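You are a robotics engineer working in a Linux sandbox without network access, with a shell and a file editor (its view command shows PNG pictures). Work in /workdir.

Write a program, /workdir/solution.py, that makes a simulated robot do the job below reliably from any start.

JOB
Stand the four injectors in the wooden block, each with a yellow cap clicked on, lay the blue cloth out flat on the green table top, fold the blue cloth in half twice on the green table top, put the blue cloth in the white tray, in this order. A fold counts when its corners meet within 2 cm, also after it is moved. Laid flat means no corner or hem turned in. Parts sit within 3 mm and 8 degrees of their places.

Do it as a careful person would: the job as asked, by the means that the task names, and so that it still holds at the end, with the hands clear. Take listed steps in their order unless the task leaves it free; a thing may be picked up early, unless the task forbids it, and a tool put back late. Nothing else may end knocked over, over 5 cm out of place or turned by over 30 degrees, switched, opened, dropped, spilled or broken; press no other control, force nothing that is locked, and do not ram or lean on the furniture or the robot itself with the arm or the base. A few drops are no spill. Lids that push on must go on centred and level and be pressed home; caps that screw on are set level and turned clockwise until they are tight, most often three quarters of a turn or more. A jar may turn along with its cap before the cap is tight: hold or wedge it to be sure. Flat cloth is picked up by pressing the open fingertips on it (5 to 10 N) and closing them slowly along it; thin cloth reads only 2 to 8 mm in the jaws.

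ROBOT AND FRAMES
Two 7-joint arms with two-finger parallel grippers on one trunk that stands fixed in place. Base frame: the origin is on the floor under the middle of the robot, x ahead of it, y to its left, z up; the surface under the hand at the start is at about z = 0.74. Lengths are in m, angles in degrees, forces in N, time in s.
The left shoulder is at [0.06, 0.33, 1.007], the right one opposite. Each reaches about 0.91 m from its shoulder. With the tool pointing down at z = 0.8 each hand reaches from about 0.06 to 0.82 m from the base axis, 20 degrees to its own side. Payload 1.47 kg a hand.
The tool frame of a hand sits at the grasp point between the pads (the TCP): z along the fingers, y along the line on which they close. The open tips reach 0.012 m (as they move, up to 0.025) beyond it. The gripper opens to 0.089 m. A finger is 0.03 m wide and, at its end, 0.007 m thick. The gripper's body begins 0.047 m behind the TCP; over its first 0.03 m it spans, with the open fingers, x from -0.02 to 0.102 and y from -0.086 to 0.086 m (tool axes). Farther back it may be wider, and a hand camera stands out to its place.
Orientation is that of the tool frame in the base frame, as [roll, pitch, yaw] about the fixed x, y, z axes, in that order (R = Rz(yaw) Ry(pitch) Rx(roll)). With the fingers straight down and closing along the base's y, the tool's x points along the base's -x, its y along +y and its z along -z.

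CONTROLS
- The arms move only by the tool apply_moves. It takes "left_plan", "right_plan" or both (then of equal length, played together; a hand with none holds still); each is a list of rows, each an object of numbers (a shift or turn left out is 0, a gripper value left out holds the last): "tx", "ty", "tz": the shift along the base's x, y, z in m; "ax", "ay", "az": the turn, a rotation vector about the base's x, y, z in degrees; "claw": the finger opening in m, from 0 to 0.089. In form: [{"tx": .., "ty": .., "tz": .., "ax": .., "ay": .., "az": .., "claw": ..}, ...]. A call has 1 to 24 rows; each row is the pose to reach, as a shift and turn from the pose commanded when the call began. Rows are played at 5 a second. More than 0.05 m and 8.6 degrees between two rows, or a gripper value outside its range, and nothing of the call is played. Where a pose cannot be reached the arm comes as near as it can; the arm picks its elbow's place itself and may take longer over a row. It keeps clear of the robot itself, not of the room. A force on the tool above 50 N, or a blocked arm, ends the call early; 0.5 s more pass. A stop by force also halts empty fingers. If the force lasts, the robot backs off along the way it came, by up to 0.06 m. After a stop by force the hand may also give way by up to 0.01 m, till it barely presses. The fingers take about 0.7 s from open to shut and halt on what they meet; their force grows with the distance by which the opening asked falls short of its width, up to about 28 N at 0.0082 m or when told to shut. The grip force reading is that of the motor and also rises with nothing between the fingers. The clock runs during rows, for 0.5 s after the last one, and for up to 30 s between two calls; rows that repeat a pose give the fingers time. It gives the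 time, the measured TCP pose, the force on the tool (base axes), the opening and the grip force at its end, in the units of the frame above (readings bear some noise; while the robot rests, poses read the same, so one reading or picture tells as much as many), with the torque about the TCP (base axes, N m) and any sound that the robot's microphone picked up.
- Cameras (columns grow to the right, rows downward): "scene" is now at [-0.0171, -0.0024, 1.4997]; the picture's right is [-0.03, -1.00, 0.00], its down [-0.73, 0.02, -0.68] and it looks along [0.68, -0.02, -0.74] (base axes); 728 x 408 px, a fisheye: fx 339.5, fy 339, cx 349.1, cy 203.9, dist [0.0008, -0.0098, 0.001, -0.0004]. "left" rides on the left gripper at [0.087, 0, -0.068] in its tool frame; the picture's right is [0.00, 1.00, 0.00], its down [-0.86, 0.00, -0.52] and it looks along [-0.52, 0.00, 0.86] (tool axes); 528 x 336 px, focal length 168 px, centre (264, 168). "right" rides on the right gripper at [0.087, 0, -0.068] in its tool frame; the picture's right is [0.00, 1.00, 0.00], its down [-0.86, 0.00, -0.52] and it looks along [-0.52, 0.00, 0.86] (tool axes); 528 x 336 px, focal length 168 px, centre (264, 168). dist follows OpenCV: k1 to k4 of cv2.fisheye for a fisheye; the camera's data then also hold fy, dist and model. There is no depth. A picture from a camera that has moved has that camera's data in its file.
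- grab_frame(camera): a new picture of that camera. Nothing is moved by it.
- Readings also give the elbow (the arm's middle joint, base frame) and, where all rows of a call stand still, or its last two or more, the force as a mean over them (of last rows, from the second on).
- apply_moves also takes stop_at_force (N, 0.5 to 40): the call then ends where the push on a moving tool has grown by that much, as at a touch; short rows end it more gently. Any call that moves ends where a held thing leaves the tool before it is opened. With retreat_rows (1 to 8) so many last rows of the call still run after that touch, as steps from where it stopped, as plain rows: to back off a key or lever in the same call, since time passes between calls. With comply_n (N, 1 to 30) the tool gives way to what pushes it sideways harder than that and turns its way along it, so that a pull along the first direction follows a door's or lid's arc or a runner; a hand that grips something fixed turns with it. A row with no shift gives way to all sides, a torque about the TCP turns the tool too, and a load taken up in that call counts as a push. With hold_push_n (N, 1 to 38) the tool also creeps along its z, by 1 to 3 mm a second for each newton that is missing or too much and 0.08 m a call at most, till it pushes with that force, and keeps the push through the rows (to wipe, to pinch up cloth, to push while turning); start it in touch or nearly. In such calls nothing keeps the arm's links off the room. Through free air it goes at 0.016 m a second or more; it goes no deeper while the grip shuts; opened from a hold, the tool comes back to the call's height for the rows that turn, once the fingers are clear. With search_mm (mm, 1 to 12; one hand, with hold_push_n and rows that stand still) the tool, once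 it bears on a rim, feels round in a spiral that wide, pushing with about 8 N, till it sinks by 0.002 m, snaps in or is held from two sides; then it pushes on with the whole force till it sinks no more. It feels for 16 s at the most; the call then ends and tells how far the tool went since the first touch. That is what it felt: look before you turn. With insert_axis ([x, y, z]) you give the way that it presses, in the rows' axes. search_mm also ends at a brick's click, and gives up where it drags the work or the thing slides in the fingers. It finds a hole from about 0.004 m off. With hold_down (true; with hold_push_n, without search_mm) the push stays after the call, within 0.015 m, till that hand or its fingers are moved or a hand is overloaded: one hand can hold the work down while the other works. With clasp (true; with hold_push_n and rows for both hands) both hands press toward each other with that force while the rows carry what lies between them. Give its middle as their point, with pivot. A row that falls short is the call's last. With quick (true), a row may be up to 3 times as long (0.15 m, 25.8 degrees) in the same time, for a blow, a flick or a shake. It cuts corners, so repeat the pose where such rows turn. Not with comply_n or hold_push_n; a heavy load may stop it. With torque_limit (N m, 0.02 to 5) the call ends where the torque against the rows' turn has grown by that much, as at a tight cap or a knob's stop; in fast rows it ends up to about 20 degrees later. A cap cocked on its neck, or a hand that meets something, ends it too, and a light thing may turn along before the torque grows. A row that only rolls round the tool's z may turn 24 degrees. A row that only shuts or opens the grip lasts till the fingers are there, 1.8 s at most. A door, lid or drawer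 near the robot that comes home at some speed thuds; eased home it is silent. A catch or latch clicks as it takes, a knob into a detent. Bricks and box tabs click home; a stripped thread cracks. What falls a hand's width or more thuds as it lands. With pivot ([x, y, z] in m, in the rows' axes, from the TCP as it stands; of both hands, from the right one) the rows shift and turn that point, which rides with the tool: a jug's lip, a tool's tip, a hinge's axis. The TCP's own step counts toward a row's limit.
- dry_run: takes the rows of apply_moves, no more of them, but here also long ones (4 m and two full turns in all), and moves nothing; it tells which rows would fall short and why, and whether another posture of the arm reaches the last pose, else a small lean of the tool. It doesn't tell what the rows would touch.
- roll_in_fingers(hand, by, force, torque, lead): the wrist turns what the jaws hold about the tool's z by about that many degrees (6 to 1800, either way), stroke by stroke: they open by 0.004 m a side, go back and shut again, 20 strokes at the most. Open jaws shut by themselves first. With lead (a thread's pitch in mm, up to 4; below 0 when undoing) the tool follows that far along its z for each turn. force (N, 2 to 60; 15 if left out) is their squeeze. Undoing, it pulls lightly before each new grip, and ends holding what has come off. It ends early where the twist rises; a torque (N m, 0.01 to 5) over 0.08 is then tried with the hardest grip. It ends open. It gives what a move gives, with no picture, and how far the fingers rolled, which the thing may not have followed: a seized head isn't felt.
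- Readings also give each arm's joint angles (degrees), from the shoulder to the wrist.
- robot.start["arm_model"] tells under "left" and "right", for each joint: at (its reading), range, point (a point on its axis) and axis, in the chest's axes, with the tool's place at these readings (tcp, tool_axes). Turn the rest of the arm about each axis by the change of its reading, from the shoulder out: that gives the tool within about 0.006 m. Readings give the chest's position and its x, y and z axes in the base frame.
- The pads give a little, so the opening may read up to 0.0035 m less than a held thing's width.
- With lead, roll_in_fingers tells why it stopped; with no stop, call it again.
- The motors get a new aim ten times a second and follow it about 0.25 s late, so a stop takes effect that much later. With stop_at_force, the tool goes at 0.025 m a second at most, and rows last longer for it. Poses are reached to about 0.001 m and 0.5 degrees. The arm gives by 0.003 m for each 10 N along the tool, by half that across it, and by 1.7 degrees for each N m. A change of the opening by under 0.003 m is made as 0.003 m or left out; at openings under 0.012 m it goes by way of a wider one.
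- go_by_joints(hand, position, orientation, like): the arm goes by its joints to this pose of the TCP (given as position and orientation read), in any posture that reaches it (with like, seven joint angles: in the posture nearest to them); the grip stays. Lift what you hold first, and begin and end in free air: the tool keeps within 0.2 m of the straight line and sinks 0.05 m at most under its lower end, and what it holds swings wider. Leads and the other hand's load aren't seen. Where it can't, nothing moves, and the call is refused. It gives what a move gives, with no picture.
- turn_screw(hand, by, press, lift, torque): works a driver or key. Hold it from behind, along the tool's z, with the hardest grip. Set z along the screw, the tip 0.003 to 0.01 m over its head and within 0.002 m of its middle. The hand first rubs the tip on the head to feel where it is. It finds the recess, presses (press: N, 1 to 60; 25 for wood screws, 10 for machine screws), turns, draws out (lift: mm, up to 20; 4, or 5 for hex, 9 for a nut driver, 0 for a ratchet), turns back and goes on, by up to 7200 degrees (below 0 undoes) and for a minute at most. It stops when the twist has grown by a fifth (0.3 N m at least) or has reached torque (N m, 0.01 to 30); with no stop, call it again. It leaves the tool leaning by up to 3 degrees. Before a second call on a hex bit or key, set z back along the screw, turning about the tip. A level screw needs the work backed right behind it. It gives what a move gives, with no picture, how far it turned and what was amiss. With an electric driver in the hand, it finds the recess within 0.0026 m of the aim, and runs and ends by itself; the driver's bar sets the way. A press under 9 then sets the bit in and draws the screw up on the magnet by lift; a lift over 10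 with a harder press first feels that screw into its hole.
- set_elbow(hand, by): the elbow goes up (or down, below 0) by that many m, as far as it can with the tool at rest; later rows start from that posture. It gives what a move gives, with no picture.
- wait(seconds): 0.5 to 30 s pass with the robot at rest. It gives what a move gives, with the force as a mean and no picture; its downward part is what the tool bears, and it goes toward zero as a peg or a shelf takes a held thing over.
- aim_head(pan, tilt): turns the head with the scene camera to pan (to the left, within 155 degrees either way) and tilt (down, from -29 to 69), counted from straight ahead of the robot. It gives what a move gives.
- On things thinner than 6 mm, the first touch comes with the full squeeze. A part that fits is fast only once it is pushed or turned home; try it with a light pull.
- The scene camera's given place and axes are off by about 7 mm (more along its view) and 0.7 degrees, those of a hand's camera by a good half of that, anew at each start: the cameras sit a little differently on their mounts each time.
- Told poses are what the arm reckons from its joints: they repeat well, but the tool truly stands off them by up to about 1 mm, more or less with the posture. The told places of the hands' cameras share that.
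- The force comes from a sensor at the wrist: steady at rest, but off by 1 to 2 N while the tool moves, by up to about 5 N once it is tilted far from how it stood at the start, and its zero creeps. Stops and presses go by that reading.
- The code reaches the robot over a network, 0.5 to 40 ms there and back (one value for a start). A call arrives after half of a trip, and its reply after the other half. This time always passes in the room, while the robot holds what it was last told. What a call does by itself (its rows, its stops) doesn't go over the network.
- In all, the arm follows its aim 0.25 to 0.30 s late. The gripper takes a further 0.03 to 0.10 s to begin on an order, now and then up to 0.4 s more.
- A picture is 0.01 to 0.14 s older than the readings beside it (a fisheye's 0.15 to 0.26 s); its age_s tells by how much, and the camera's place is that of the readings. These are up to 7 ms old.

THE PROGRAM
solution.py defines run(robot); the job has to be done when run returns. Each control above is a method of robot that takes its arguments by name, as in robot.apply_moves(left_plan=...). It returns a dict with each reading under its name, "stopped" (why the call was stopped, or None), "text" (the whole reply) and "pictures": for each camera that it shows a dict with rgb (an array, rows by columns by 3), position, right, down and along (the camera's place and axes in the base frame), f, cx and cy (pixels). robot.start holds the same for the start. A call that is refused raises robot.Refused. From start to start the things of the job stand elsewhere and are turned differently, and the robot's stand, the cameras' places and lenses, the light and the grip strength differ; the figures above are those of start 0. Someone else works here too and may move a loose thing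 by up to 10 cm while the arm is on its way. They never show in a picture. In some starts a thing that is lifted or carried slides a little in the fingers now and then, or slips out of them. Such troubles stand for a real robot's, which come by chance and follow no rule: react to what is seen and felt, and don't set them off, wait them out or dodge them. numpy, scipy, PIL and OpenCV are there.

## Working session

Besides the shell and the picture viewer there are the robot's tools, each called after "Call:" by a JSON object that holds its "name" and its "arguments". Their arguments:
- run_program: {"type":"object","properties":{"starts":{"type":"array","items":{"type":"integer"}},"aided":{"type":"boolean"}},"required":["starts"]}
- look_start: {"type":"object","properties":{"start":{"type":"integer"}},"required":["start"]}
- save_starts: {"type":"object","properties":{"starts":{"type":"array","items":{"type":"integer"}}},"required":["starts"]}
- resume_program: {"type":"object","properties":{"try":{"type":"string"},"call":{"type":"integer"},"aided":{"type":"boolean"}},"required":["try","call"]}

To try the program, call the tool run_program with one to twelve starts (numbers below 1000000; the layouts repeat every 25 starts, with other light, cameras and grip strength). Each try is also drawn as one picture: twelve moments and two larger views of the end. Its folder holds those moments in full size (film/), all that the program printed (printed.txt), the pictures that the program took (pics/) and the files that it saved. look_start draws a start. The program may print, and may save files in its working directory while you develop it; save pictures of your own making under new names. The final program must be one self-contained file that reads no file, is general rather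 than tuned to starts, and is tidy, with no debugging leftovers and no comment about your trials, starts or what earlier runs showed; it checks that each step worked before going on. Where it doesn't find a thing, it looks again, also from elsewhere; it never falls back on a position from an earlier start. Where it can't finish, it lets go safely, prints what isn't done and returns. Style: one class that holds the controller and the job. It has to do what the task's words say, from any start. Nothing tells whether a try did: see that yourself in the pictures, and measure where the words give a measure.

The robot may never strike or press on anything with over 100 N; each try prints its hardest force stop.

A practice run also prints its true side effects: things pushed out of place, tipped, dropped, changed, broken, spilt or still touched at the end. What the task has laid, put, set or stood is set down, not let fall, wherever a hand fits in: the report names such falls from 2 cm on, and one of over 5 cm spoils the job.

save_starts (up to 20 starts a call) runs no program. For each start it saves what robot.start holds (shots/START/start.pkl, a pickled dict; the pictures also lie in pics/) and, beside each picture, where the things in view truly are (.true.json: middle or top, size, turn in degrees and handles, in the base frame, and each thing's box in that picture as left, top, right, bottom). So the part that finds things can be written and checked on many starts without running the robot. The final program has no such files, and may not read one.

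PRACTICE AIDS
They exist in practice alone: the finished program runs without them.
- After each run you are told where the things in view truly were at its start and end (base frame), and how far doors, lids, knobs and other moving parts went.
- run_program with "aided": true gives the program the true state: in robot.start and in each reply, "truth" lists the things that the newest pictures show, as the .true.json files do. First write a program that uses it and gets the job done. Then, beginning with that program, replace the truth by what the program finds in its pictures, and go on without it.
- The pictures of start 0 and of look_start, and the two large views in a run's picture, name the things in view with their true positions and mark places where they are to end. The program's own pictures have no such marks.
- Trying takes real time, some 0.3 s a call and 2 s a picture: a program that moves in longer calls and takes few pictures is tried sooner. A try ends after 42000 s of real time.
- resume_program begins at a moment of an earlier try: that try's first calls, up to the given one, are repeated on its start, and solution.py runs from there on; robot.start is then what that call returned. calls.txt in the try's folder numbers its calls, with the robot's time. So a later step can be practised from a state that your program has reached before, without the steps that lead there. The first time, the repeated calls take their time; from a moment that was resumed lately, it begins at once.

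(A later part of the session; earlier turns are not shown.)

```bash
cd /workdir && ls && wc -l dev/*.py
```

```text
__pycache__
b.sh
data
dev
dev_old
lg.sh
pics
runs
shots
solution.py
start0
tab.py
v.sh
    91 dev/00_head.py
   117 dev/02_pictures.py
    94 dev/03_shapes.py
   304 dev/04_finding.py
   104 dev/05_planning.py
   186 dev/10_motion.py
   169 dev/11_looking.py
   168 dev/12_handling.py
   202 dev/13_injectors.py
    33 dev/base0.py
     8 dev/build.py
  1500 dev/built.py
    55 dev/dbg.py
    30 dev/e1.py
    23 dev/e10.py
    14 dev/e11.py
    33 dev/e12.py
     7 dev/e13.py
     8 dev/e14.py
    54 dev/e2.py
    26 dev/e3.py
    13 dev/e4.py
    15 dev/e5.py
    16 dev/e6.py
    24 dev/e7.py
    14 dev/e8.py
     9 dev/e9.py
     0 dev/ecommon.py
     6 dev/ed.py
    15 dev/mont.py
     9 dev/show.py
    15 dev/t1.py
    37 dev/t2.py
    32 dev/t3.py
    29 dev/t4.py
    23 dev/tcommon.py
  3483 total
```

```bash
cd /workdir && cat dev/00_head.py dev/10_motion.py
```

```text
"""Stand four capped injectors in the block, then spread, fold and put away the blue cloth."""
from functools import lru_cache
from itertools import combinations, product
from types import SimpleNamespace as Record

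import cv2
import numpy as np
from scipy import ndimage
from scipy.optimize import least_squares, minimize
from scipy.spatial.transform import Rotation

HANDS = ("left", "right")
OTHER = {"left": "right", "right": "left"}
SIDE = {"left": 1.0, "right": -1.0}
UP = np.array([0.0, 0.0, 1.0])
DOWN = np.diag([1.0, -1.0, -1.0])
OPEN = 0.089
TIP = 0.025
ROOMY, TIGHT = 0.0028, 0.001
CAMERA_AT = np.array([0.087, 0.0, -0.068])
CAMERA_AXES = np.array([[0.0, 1.0, 0.0], [-0.8557, 0.0, -0.5175], [-0.5175, 0.0, 0.8557]]).T
TABLE_COLOUR = np.array([86, 110, 90], np.float32)


class Trouble(Exception):
    """A step could not be done."""


# ---------------------------------------------------------------------- geometry

def unit(v):
    v = np.asarray(v, float)
    return v / max(np.linalg.norm(v), 1e-12)


def apart(a, b):
    """The level distance between two places."""
    return float(np.hypot(a[0] - b[0], a[1] - b[1]))


def heading(degrees):
    return np.array([np.cos(np.radians(degrees)), np.sin(np.radians(degrees)), 0.0])


def bearing(v):
    return float(np.degrees(np.arctan2(v[1], v[0])))


def wrap(degrees, period=360.0):
    return (degrees + period / 2) % period - period / 2


def at(xy, z):
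    return np.array([xy[0], xy[1], z], float)


def spin(vector):
    """The rotation matrix of a rotation vector in radians."""
    return cv2.Rodrigues(np.asarray(vector, float))[0]


def attitude(yaw, pitch=0.0, roll=0.0):
    """Tool axes, counted from fingers down and camera ahead; a pitch below 0 points the fingers ahead."""
    return Rotation.from_euler("ZYX", [yaw, pitch, roll], degrees=True).as_matrix() @ DOWN


def tip_reach(opening):
    """How far the fingertips stand beyond the TCP at this opening."""
    return -0.030 + np.sqrt(0.055 ** 2 - (opening / 2 - 0.009) ** 2)


def arm_chain(model, joints):
    """The tool's place and axes in the chest's frame, and the Jacobian, at these joint angles."""
    turn, shift, points, axes = np.eye(3), np.zeros(3), [], []
    for point, axis, change in zip(model.point, model.axis, np.radians(joints - model.at)):
        points.append(turn @ point + shift)
        axes.append(turn @ axis)
        turn = turn @ spin(axis * change)
        shift = points[-1] - turn @ point
    place = turn @ model.tcp + shift
    return place, turn @ model.tool_axes.T, np.hstack([np.cross(axes, place - points), axes]).T


def strain(joints):
    """0 for a posture at ease, 1 and more near a joint's end, full stretch or the straight wrist."""
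    if joints is None:
        return np.inf
    return max(0.0, (-joints[1] - 30) / 35, (joints[3] - 135) / 35, (75 - joints[3]) / 35,
               (abs(joints[4]) - 60) / 60, (50 - joints[5]) / 30, (joints[5] - 125) / 30,
               (abs(joints[6]) - 125) / 40)


class Job:
    """The controller of the two arms, and the job that they do."""

    def __init__(self, robot):
        self.robot = robot
        self.state = robot.start
        self.models = {hand: Record(**{key: np.array(value, float) for key, value in robot.start["arm_model"][hand].items()})
                       for hand in HANDS}
        self.chest = np.array(robot.start["chest position"], float)
        self.mounts = {hand: np.zeros(6) for hand in HANDS}
        self.gains = {hand: np.ones(3, np.float32) for hand in HANDS}
        self.scene = Record(table=0.74, boxes={}, things=[], heaps=[], edges=None, area=None)
        self.heard = ""
        self.least_room = ROOMY
        self.failed = []
        self.doubted = []
        self.slid = {}
        self.clicked = set()

    # ------------------------------------------------------------------ readings

    def call(self, name, **arguments):
        reply = getattr(self.robot, name)(**arguments)
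        if "left_position" in reply:
            self.state = reply
        self.heard += "".join(line for line in reply["text"].splitlines() if line.startswith("heard"))
        return reply

    def position(self, hand):
        return np.array(self.state[hand + "_position"], float)

    def axes(self, hand):
        return Rotation.from_euler("xyz", self.state[hand + "_orientation"], degrees=True).as_matrix()

    def joints(self, hand):
        return np.array(self.state[hand + "_joint angles"], float)

    def width(self, hand):
        return self.state[hand + "_gripper_width"]

    def force(self, hand):
        return np.array(self.state[hand + "_force"], float)

    # ------------------------------------------------------------------ postures

    def azimuth(self, hand, place):
        """The direction from the hand's shoulder to a place."""
        return bearing(np.asarray(place) - self.chest - self.models[hand].point[0])

    def posture(self, hand, place, axes, near=None):
        """The joint angles of the plain elbow-up posture for a pose, or None; near is a posture to go on from."""
        if near is None:
            swing = self.azimuth(hand, place - 0.2 * axes[:, 2])
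            twist = wrap(bearing(axes[:, 0] + np.cross(axes[:, 1], -UP)) - swing)
            joints = np.array([-SIDE[hand] * swing, 0.0, 0.0, 110.0, 0.0, 70.0, SIDE[hand] * twist])
        else:
            joints = np.array(near, float)
        moving = [0, 1, 3, 4, 5, 6]
        for _ in range(30):
            reached, turned, jacobian = arm_chain(self.models[hand], joints)
            miss = np.r_[place - self.chest - reached, cv2.Rodrigues(axes @ turned.T)[0][:, 0]]
            if np.abs(miss).max() < 0.001:
                if near is None:
                    joints[6] = wrap(joints[6])
                return joints
            part = jacobian[:, moving]
            change = np.degrees(np.linalg.solve(part.T @ part + 1e-4 * np.eye(6), part.T @ miss))
            joints[moving] += change * min(1.0, 20.0 / np.abs(change).max())
        return None

    def path_strain(self, hand, poses):
        """The worst strain of the arm along a path of poses."""
        joints, worst = None, 0.0
        for place, axes in self.between(poses, 0.06, 20.0):
            joints = self.posture(hand, place, axes, joints)
            worst = max(worst, strain(joints))
            if worst > 2:
                break
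        return worst

    def leaning(self, hand, place, yaw):
        """A pose with the fingers down, leaning outward only as much as the reach demands."""
        place = np.asarray(place, float)
        across = heading(self.azimuth(hand, place) - 90)
        for lean in range(0, 64, 4):
            axes = spin(across * np.radians(lean)) @ attitude(yaw)
            joints = self.posture(hand, place, axes)
            if joints is not None and joints[3] > 58:
                break
        return place, axes

    # ------------------------------------------------------------------ moving

    @staticmethod
    def steps(start, end, step, turn):
        angle = Rotation.from_matrix(end[1] @ start[1].T).magnitude()
        return max(int(np.ceil(max(np.linalg.norm(end[0] - start[0]) / step, np.degrees(angle) / turn) - 1e-6)), 1)

    @staticmethod
    def leg(start, end, count):
        vector = Rotation.from_matrix(end[1] @ start[1].T).as_rotvec()
        return [(start[0] + (end[0] - start[0]) * part, spin(vector * part) @ start[1])
                for part in np.arange(1, count + 1) / count]

    def between(self, poses, step, turn):
        """The poses along a path, no farther apart than a step and a turn."""
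        return poses[:1] + [pose for start, end in zip(poses, poses[1:])
                            for pose in self.leg(start, end, self.steps(start, end, step, turn))]

    def pose(self, hand):
        return self.position(hand), self.axes(hand)

    def follow(self, paths, step=0.04, claws=None, **options):
        """Lead the hands together through their waypoints, each a pose or a place; tell whether they got there."""
        ends = {hand: self.pose(hand) for hand in paths}
        tracks = {hand: [] for hand in paths}
        for points in zip(*paths.values()):
            starts = ends
            ends = {hand: (np.asarray(point[0], float), point[1]) if isinstance(point, tuple)
                    else (np.asarray(point, float), starts[hand][1]) for hand, point in zip(paths, points)}
            count = max(self.steps(starts[hand], ends[hand], step, 7.5) for hand in paths)
            for hand in paths:
                tracks[hand] += self.leg(starts[hand], ends[hand], count)
        for first in range(0, len(next(iter(tracks.values()))), 22):
            plans = {}
            for hand, track in tracks.items():
                place, axes = self.pose(hand)
                rows = [dict(zip(("tx", "ty", "tz", "ax", "ay", "az"), map(float, np.r_[
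                    goal - place, Rotation.from_matrix(turned @ axes.T).as_rotvec(degrees=True)])))
                    for goal, turned in track[first:first + 22]]
                if claws and hand in claws:
                    rows = [dict(row, claw=float(claws[hand])) for row in rows]
                plans[hand + "_plan"] = rows + rows[-1:] * 2
            if self.call("apply_moves", **plans, **options)["stopped"]:
                return False
        return all(np.linalg.norm(self.position(hand) - ends[hand][0]) < 0.005 for hand in paths)

    def move(self, hand, place, axes=None, claw=None, **options):
        goal = (place, self.axes(hand) if axes is None else axes)
        return self.follow({hand: [goal]}, claws=None if claw is None else {hand: claw}, **options)

    def shift(self, hand, by, **options):
        return self.move(hand, self.position(hand) + by, **options)

    def grip(self, hands, opening):
        hands = [hands] if isinstance(hands, str) else hands
        self.call("apply_moves", **{hand + "_plan": [{"claw": float(opening)}] for hand in hands})

    def swing(self, hand, place, axes):
        """Go by the joints, through free air, to a pose in the plain posture."""
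        joints = self.posture(hand, np.asarray(place, float), axes)
        if joints is None:
            raise Trouble(f"the {hand} hand cannot reach where it has to go")
        self.call("go_by_joints", hand=hand, position=[float(v) for v in place], like=[float(v) for v in joints],
                  orientation=[float(v) for v in Rotation.from_matrix(axes).as_euler("xyz", degrees=True)])

    def travel(self, hand, goal, opening=None, held=None):
        """Take a hand, and what it holds, to a pose by the lowest way that is clear and easy on the arm."""
        start, room = self.pose(hand), obstacles(self.scene, *([held.thing] if held else []))
        body = gripper_points(round(max(self.width(hand), opening or 0.0), 3))
        body = np.vstack([body, held.skin]) if held else body
        needed = min(0.012, *clearance(room, placed(body, [start, goal]))) - 0.001
        middle, options = (start[0] + goal[0]) / 2, []
        for twist in (None, 0, 60, -60, 110, -110):
            midway = [] if twist is None else [(middle, attitude(self.azimuth(hand, middle) + twist))]
            for rise in (None, *np.arange(0, 0.2, 0.015)):
                way = [start, *midway, goal]
                if rise is not None:
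                    level = max(start[0][2], goal[0][2]) + rise
                    way = [(at(place, level), axes) for place, axes in way]
                if clearance(room, placed(body, self.between(way, 0.012, 8.0))).min() > (needed if rise is None else 0.011):
                    break
            options.append((self.path_strain(hand, [start, *way, goal]), way))
            if options[-1][0] < 1.05:
                break
        worst, way = min(options, key=lambda option: option[0])
        if worst > 1.6:
            high = at(start[0], max(start[0][2], goal[0][2], self.scene.table + 0.27))
            self.move(hand, high)
            self.swing(hand, at(goal[0], high[2]), goal[1])
            way = []
        stops = [pose for index, pose in enumerate(way) if np.linalg.norm(pose[0] - start[0]) > 0.001 and index < len(way) - 1]
        corners = [pose for pose in stops + way[-1:] if np.linalg.norm(pose[0] - goal[0]) > 0.001 for _ in range(2)]
        return self.follow({hand: corners + [goal]}, claws=None if opening is None else {hand: opening})
```

```bash
cd /workdir && cat dev/02_pictures.py dev/03_shapes.py dev/05_planning.py
```

```text
# ---------------------------------------------------------------------- pictures

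@lru_cache(maxsize=None)
def gripper_mask():
    """The pixels of a hand's picture that its own open gripper leaves free."""
    mask = np.ones((336, 528), np.uint8)
    outline = np.array([(0, 336), (0, 300), (85, 285), (128, 232), (168, 197), (198, 197), (206, 232), (180, 275)])
    cv2.fillPoly(mask, [np.vstack([outline, (outline * [-1, 1] + [528, 0])[::-1]]).astype(np.int32)], 0)
    return mask > 0


def make_view(picture, error, gain=1.0):
    """A picture with its camera's place and axes corrected by the error of the mount."""
    told = np.array([picture["right"], picture["down"], picture["along"]], float).T
    rgb = np.minimum(np.asarray(picture["rgb"], np.float32) * gain, 255 * np.min(gain))
    return Record(picture=picture, rgb=rgb, free=gripper_mask(),
                  place=np.asarray(picture["position"], float) + told @ error[:3], axes=told @ spin(error[3:]),
                  f=picture["f"], centre=np.array([picture["cx"], picture["cy"]]) - 0.5)


def project(view, points):
    local = (np.asarray(points) - view.place) @ view.axes
    return view.centre + view.f * local[..., :2] / np.maximum(local[..., 2:], 1e-3)


def rays(view, pixels):
    flat = (np.asarray(pixels, float) - view.centre) / view.f
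    return np.concatenate([flat, np.ones_like(flat[..., :1])], axis=-1) @ view.axes.T


def on_level(view, pixels, z):
    """Where the rays through these pixels meet the level z."""
    ray = rays(view, pixels)
    return view.place + ray * (z - view.place[2]) / np.minimum(ray[..., 2:], -1e-3)


def sample(image, pixels):
    """An image's values at these pixels, 0 outside it."""
    grid = np.asarray(pixels, np.float32)
    flat = grid if grid.ndim == 3 else grid.reshape(1, -1, 2)
    values = cv2.remap(image.astype(np.float32, copy=False), flat, None, cv2.INTER_LINEAR)
    return values.reshape(grid.shape[:-1] + image.shape[2:])


def level_grid(middle, half, step):
    """Places on the level of a middle point; rows run along x, columns along y."""
    along_x, along_y = (np.arange(-round(h / step), round(h / step) + 1) * step for h in np.broadcast_to(half, 2))
    return np.asarray(middle, float) + np.stack(np.meshgrid(along_x, along_y, [0.0], indexing="ij"), axis=-1)[:, :, 0]


def from_above(view, grid):
    """The colours that a view shows at the places of a grid, and which of these it sees."""
    pixels = project(view, grid)
    return sample(view.rgb, pixels), sample(view.free, pixels) > 0.99


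def tints(rgb):
    """Red against green and blue against green, both free of brightness."""
    logs = np.log(rgb + 6.0)
    return logs[..., 0] - logs[..., 1], logs[..., 2] - logs[..., 1]


def is_green(rgb):
    red, blue = tints(rgb)
    return (red < -0.12) & (blue < -0.06) & (rgb[..., 1] > 25)


def table_matches(views, middle):
    """Pixel pairs that show the same spot of the table's pattern in two views."""
    grid = level_grid(middle, 0.17, 0.001)
    maps = []
    for view in views:
        rgb, seen = from_above(view, grid)
        pattern = np.dstack([tints(rgb)[0], np.log(rgb.sum(axis=-1) + 18.0)])
        pattern = cv2.GaussianBlur(pattern, (0, 0), 1.2) - cv2.GaussianBlur(pattern, (0, 0), 7.0)
        plain = cv2.blur(is_green(rgb).astype(np.float32), (41, 41)) > 0.45
        near = np.linalg.norm(grid - view.place, axis=-1) < 0.34
        maps.append((pattern, ndimage.minimum_filter(seen, 51, mode="constant") & plain & near))
    matches = []
    for a, b in combinations(range(len(views)), 2):
        usable = maps[a][1] & maps[b][1]
        usable[:36] = usable[-36:] = usable[:, :36] = usable[:, -36:] = False
        spots = cv2.goodFeaturesToTrack(maps[a][0][..., 0].copy(), 40, 0.02, 16, mask=usable.astype(np.uint8), blockSize=15)
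        for column, row in [] if spots is None else spots[:, 0].astype(int):
            patch = maps[a][0][row - 17:row + 18, column - 17:column + 18]
            score = cv2.matchTemplate(maps[b][0][row - 35:row + 36, column - 35:column + 36], patch, cv2.TM_CCOEFF_NORMED)
            i, k = np.unravel_index(np.argmax(score), score.shape)
            if score[i, k] > 0.7 and 0 < i < 36 and 0 < k < 36:
                fine = [(s[0] - s[2]) / (2 * (s[0] - 2 * s[1] + s[2]) - 1e-9) for s in (score[i - 1:i + 2, k], score[i, k - 1:k + 2])]
                moved = grid[row, column] + at(np.add(fine, [i - 18, k - 18]) * 0.001, 0)
                matches.append((a, b, *project(views[a], grid[row, column]), *project(views[b], moved)))
    return np.array(matches).reshape(-1, 6)


def mount_error(pictures, middle):
    """The camera's shift and turn on its mount that make its views of the table agree, and how well they do."""
    error = np.zeros(6)
    for _ in range(2):
        views = [make_view(picture, error) for picture in pictures]
        matches = table_matches(views, middle)
        if len(matches) < 25:
            return error, np.inf

        def misfit(trial):
            ends = np.zeros((2, len(matches), 3))
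            for index, picture in enumerate(pictures):
                view = make_view(picture, trial)
                for end in range(2):
                    own = matches[:, end] == index
                    ends[end, own] = on_level(view, matches[own, 2 + 2 * end:4 + 2 * end], middle[2])
            return np.r_[(ends[0] - ends[1])[:, :2].ravel() / 0.0005, trial / np.repeat([0.004, 0.008], 3)]

        fit = least_squares(misfit, error, loss="soft_l1", x_scale=0.005)
        error = fit.x
    return error, float(np.median(np.abs(fit.fun)) * 0.0005)


# ---------------------------------------------------------------------- shapes

# Round things as stacked cylinders (from, to, radius) along an axis that points up when they stand.
PROFILES = {"injector": np.array([(-45, -30, 3.5), (-30, -1.5, 9.5), (-1.5, 29, 12), (29, 35, 8), (35, 45, 6)]) / 1000,
            "cap": np.array([(-7, 7, 8.5)]) / 1000}
SIZES = {"block": (0.054, 0.184, 0.050), "rack": (0.0365, 0.182, 0.048), "board": (0.270, 0.200, 0.012),
         "tray": (0.235, 0.235, 0.022), "basket": (0.264, 0.290, 0.045)}
RACK_ON_BOARD = 0.090
HOLES = np.array([0.069, 0.023, -0.023, -0.069])
HOLE_RADIUS = 0.010


def make_box(top, yaw, size):
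    """An upright box, given by the middle of its top."""
    half = np.asarray(size, float) / 2
    return Record(top=np.asarray(top, float), yaw=yaw, half=half, place=top - half * UP, turn=spin(UP * np.radians(yaw)))


def make_thing(kind, place, axis, seat=("loose", 0)):
    return Record(kind=kind, place=np.asarray(place, float), axis=unit(axis), seat=seat,
                  misfit=9.0, seen=False, sound=False, sure=0.0, cost=0.0)


def holes_of(box):
    return box.top + np.outer(HOLES, box.turn[:, 1])


def rack_parts(rack):
    """The two plates of the rack as one slab, and its two end walls."""
    depth, length, height = 2 * rack.half
    return [make_box(rack.top, rack.yaw, (depth, length, 0.024))] + [
        make_box(rack.top + rack.turn[:, 1] * side * (length / 2 - 0.002), rack.yaw, (depth, 0.004, height)) for side in (1, -1)]


def box_distance(box, points):
    beyond = np.abs((points - box.place) @ box.turn) - box.half
    return np.linalg.norm(np.maximum(beyond, 0), axis=-1) + np.minimum(beyond.max(axis=-1), 0)


def thing_distance(thing, points):
    along = (points - thing.place) @ thing.axis
    across = np.sqrt(np.maximum(((points - thing.place) ** 2).sum(axis=-1) - along ** 2, 0))
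    nearest = np.inf
    for low, high, radius in PROFILES[thing.kind]:
        ends, side = np.maximum(low - along, along - high), across - radius
        nearest = np.minimum(nearest, np.hypot(np.maximum(ends, 0), np.maximum(side, 0)) + np.minimum(np.maximum(ends, side), 0))
    return nearest


def depth_below(kind, rise):
    """How far a thing reaches below its middle when its axis has this upward part."""
    low, high, radius = PROFILES[kind].T
    rise = np.asarray(rise, float)[..., None]
    return (np.maximum(-low * rise, -high * rise) + radius * np.sqrt(np.maximum(1 - rise ** 2, 0))).max(axis=-1)


def frame_of(axis):
    """Axes whose third is the given one and whose first is level."""
    level = unit(np.cross(UP, axis)) if abs(axis[2]) < 0.999 else unit(np.cross([0.0, 1.0, 0.0], axis))
    return np.column_stack([level, np.cross(axis, level), axis])


def skin_of(thing):
    """Points on the surface of a thing."""
    ring = np.array([heading(angle) for angle in range(0, 360, 45)])
    local = [ring * radius + UP * along for low, high, radius in PROFILES[thing.kind] for along in np.linspace(low, high, 3)]
    return thing.place + np.vstack(local) @ frame_of(thing.axis).T


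def entry_depth(box, origin, directions):
    """How far rays run before they enter a box; infinite for those that miss it."""
    start, slope = (origin - box.place) @ box.turn, directions @ box.turn + 1e-9
    one, two = (-box.half - start) / slope, (box.half - start) / slope
    enter, leave = np.minimum(one, two).max(axis=-1), np.maximum(one, two).min(axis=-1)
    return np.where((enter < leave) & (enter > 0), enter, np.inf)


def outline_distance(thing, origin, directions):
    """How far rays of unit length pass outside a thing (below 0: through it)."""
    offset = thing.place - origin
    miss = directions * (directions @ offset)[:, None] - offset
    facing = directions @ thing.axis
    sine = np.sqrt(np.maximum(1 - facing ** 2, 1e-6))
    along = miss @ thing.axis / sine
    across = np.sqrt(np.maximum((miss ** 2).sum(axis=1) - along ** 2, 0))
    angles = np.radians([0, 12, 28, 48, 69, 90])[:, None]
    girth = np.sqrt((np.cos(angles) * facing) ** 2 + np.sin(angles) ** 2)
    nearest = np.inf
    for low, high, radius in PROFILES[thing.kind]:
        past = np.maximum(low * sine - along, along - high * sine)
        nearest = np.minimum(nearest, (past * np.cos(angles) + across * np.sin(angles) - radius * girth).max(axis=0))
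    return nearest


# ---------------------------------------------------------------------- room for the hand

def lattice(xs, ys, zs):
    return np.array(list(product(xs, ys, zs)), float)


@lru_cache(maxsize=None)
def gripper_points(opening):
    """Points on the fingers, body, camera and wrist of a hand, in tool axes."""
    profile = [(0, 7, 15), (4, 7, 15), (8, 7, 15), (13, 12, 15), (21, 12, 15), (29, 12, 15), (38, 13, 15),
               (45, 17, 14), (52, 26, 10), (58, 35, 9), (65, 45, 9), (80, 38, 9)]
    fingers = [(part * wide, side * (opening / 2 + out), tip_reach(opening) - back)
               for back, thick, wide in np.array(profile) / 1000 for side in (1, -1) for out in (0, thick)
               for part in (-1, -0.5, 0, 0.5, 1)]
    ring = np.array([heading(angle) for angle in range(0, 360, 18)])
    square = ring / np.abs(ring).max(axis=1, keepdims=True)
    return np.vstack([fingers, lattice(np.linspace(-0.024, 0.026, 5), np.linspace(-0.051, 0.051, 9), [-0.047]),
                      *[square * [wide, 0.052, 0] - UP * back for wide, back in ((0.029, 0.065), (0.032, 0.085), (0.037, 0.12))],
                      *[ring * wide - UP * back for wide, back in ((0.05, 0.16), (0.05, 0.21), (0.065, 0.26), (0.065, 0.31))],
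                      lattice([-0.06, -0.045], [-0.02, 0, 0.02], [-0.072, -0.093, -0.115]),
                      lattice([0.068, 0.083, 0.098], np.linspace(-0.022, 0.022, 4), [-0.058, -0.09]),
                      lattice([0.112], [-0.022, 0, 0.022], [-0.08])])


def obstacles(scene, *left_out):
    """What a hand must keep clear of: each with its distance function and its bounds."""
    boxes = {name: box for name, box in scene.boxes.items() if not any(box is other for other in left_out)}
    solid = [box for name, box in boxes.items() if name not in ("rack", "board")] + scene.heaps
    solid += rack_parts(boxes["rack"]) if "rack" in boxes else []
    if "board" in boxes:
        solid.append(make_box(boxes["board"].top - UP * 0.001, boxes["board"].yaw, SIZES["board"]))
    if "basket" in boxes:
        basket = boxes["basket"]
        solid += [make_box(basket.top + UP * high, basket.yaw, 2 * basket.half + [-2 * inset, -2 * inset, high])
                  for high, inset in ((0.045, 0.035), (0.11, 0.08))]
    things = [thing for thing in scene.things if not any(thing is other for other in left_out)]
    return Record(floor=scene.table - 0.001, parts=(
        [(box_distance, box, np.abs(box.turn) @ box.half) for box in solid]
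        + [(thing_distance, thing, np.abs(thing.axis) * PROFILES[thing.kind].max() + 0.012) for thing in things]))


def clearance(room, points):
    """The least distance of each set of points from all obstacles, up to 0.02 m."""
    least = np.minimum(points[..., 2] - room.floor, 0.02)
    flat = points.reshape(-1, 3)
    low, high = flat.min(axis=0) - 0.02, flat.max(axis=0) + 0.02
    for distance, shape, bounds in room.parts:
        if (shape.place + bounds > low).all() and (shape.place - bounds < high).all():
            near = points[..., 2] < shape.place[2] + bounds[2] + 0.02
            least[near] = np.minimum(least[near], distance(shape, points[near]))
    return least.min(axis=-1)


def placed(points, poses):
    return np.array([place + points @ axes.T for place, axes in poses])


def hold_attitudes():
    """Tool axes in a thing's frame, by turn about its axis: closing across it at each lean, then along it both ways."""
    across = [spin(np.radians([0, lean, 0])) @ DOWN for lean in range(-180, 180, 10)]
    along = [spin(np.radians([0, 94, 0])) @ spin(UP * np.radians(quarter)) for quarter in (90, -90)]
    return np.array([[spin(UP * np.radians(turn)) @ axes for axes in across + along] for turn in range(0, 360, 15)])


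def holds(kind):
    """Ways to have a thing between the pads: across or endwise, where along it, how far aside, how deep, how wide."""
    asides = (0, 0.005, -0.005, 0.01, -0.01)
    if kind == "cap":
        spots = [(endwise, 0.0, aside, 0.014 if endwise else 0.017, 0.3 * endwise + abs(aside) * 25) for endwise in (0, 1) for aside in asides]
        ways = product(spots, ((0.004, 0), (0.002, 0.1), (0.0005, 0.3)), ((0.012, 0), (0.006, 0.3)))
    else:
        across = [(0, along, 0, wide, cost) for along, wide, cost in
                  ((0.019, 0.025, 0), (0.012, 0.025, 0.05), (0.026, 0.025, 0.4), (0, 0.025, 0.3), (-0.02, 0.019, 0.5))]
        ways = [*product(across, ((0.009, 0), (0.006, 0.15), (0.003, 0.5)), ((0.014, 0), (0.007, 0.3))),
                *product([(1, 0.0075, aside, 0.075, 0.9 + abs(aside) * 40) for aside in asides], [(-0.001, 0)], [(0.012, 0)])]
    return [Record(endwise=endwise, along=along, local=np.array([aside, 0, tip_reach(wide) - depth]), width=wide,
                   opening=round(wide + spare, 4), cost=one + two + three)
            for (endwise, along, aside, wide, one), (depth, two), (spare, three) in ways]


def hold_pose(thing, axes, hold):
    return thing.place + thing.axis * hold.along - axes @ hold.local, axes


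def hold_costs(room, thing, axes, ways, least):
    """What each way of holding costs for want of room, with the hand there and on its way out."""
    endwise, slanted = abs(axes[:, 1] @ thing.axis) > 0.5, abs(axes[:, 2] @ thing.axis) > 0.3
    free = np.array([hold.endwise == endwise and not (slanted and hold.along < -0.01) for hold in ways]) * 0.02
    bodies = np.array([hold_pose(thing, axes, hold)[0] + gripper_points(hold.opening) @ axes.T for hold in ways])
    for by in (0.0, 0.008, 0.02, 0.04):
        if (free > least).any():
            free[free > least] = np.minimum(free[free > least], clearance(room, bodies[free > least] - axes[:, 2] * by))
    return np.where(free > least, 1 - np.minimum(free / 0.005, 1), np.inf)


def attitude_costs(axes, azimuth):
    """A first guess at how awkward tool axes are: tilted, rolled or twisted far from the arm's direction."""
    tilt = np.degrees(np.arccos(np.clip(-axes[..., 2, 2], -1, 1)))
    ahead = axes[..., 0] + np.cross(axes[..., 1], -UP)
    twist = np.abs(wrap(np.degrees(np.arctan2(ahead[..., 1], ahead[..., 0])) - azimuth))
    cost = 0.5 * (tilt / 45) ** 2 + 1.5 * np.abs(axes[..., 2, 1]) + twist / 900 + np.maximum(twist - 115, 0) / 60
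    return np.where((tilt < 63) & (twist < 165), cost, np.inf)
```

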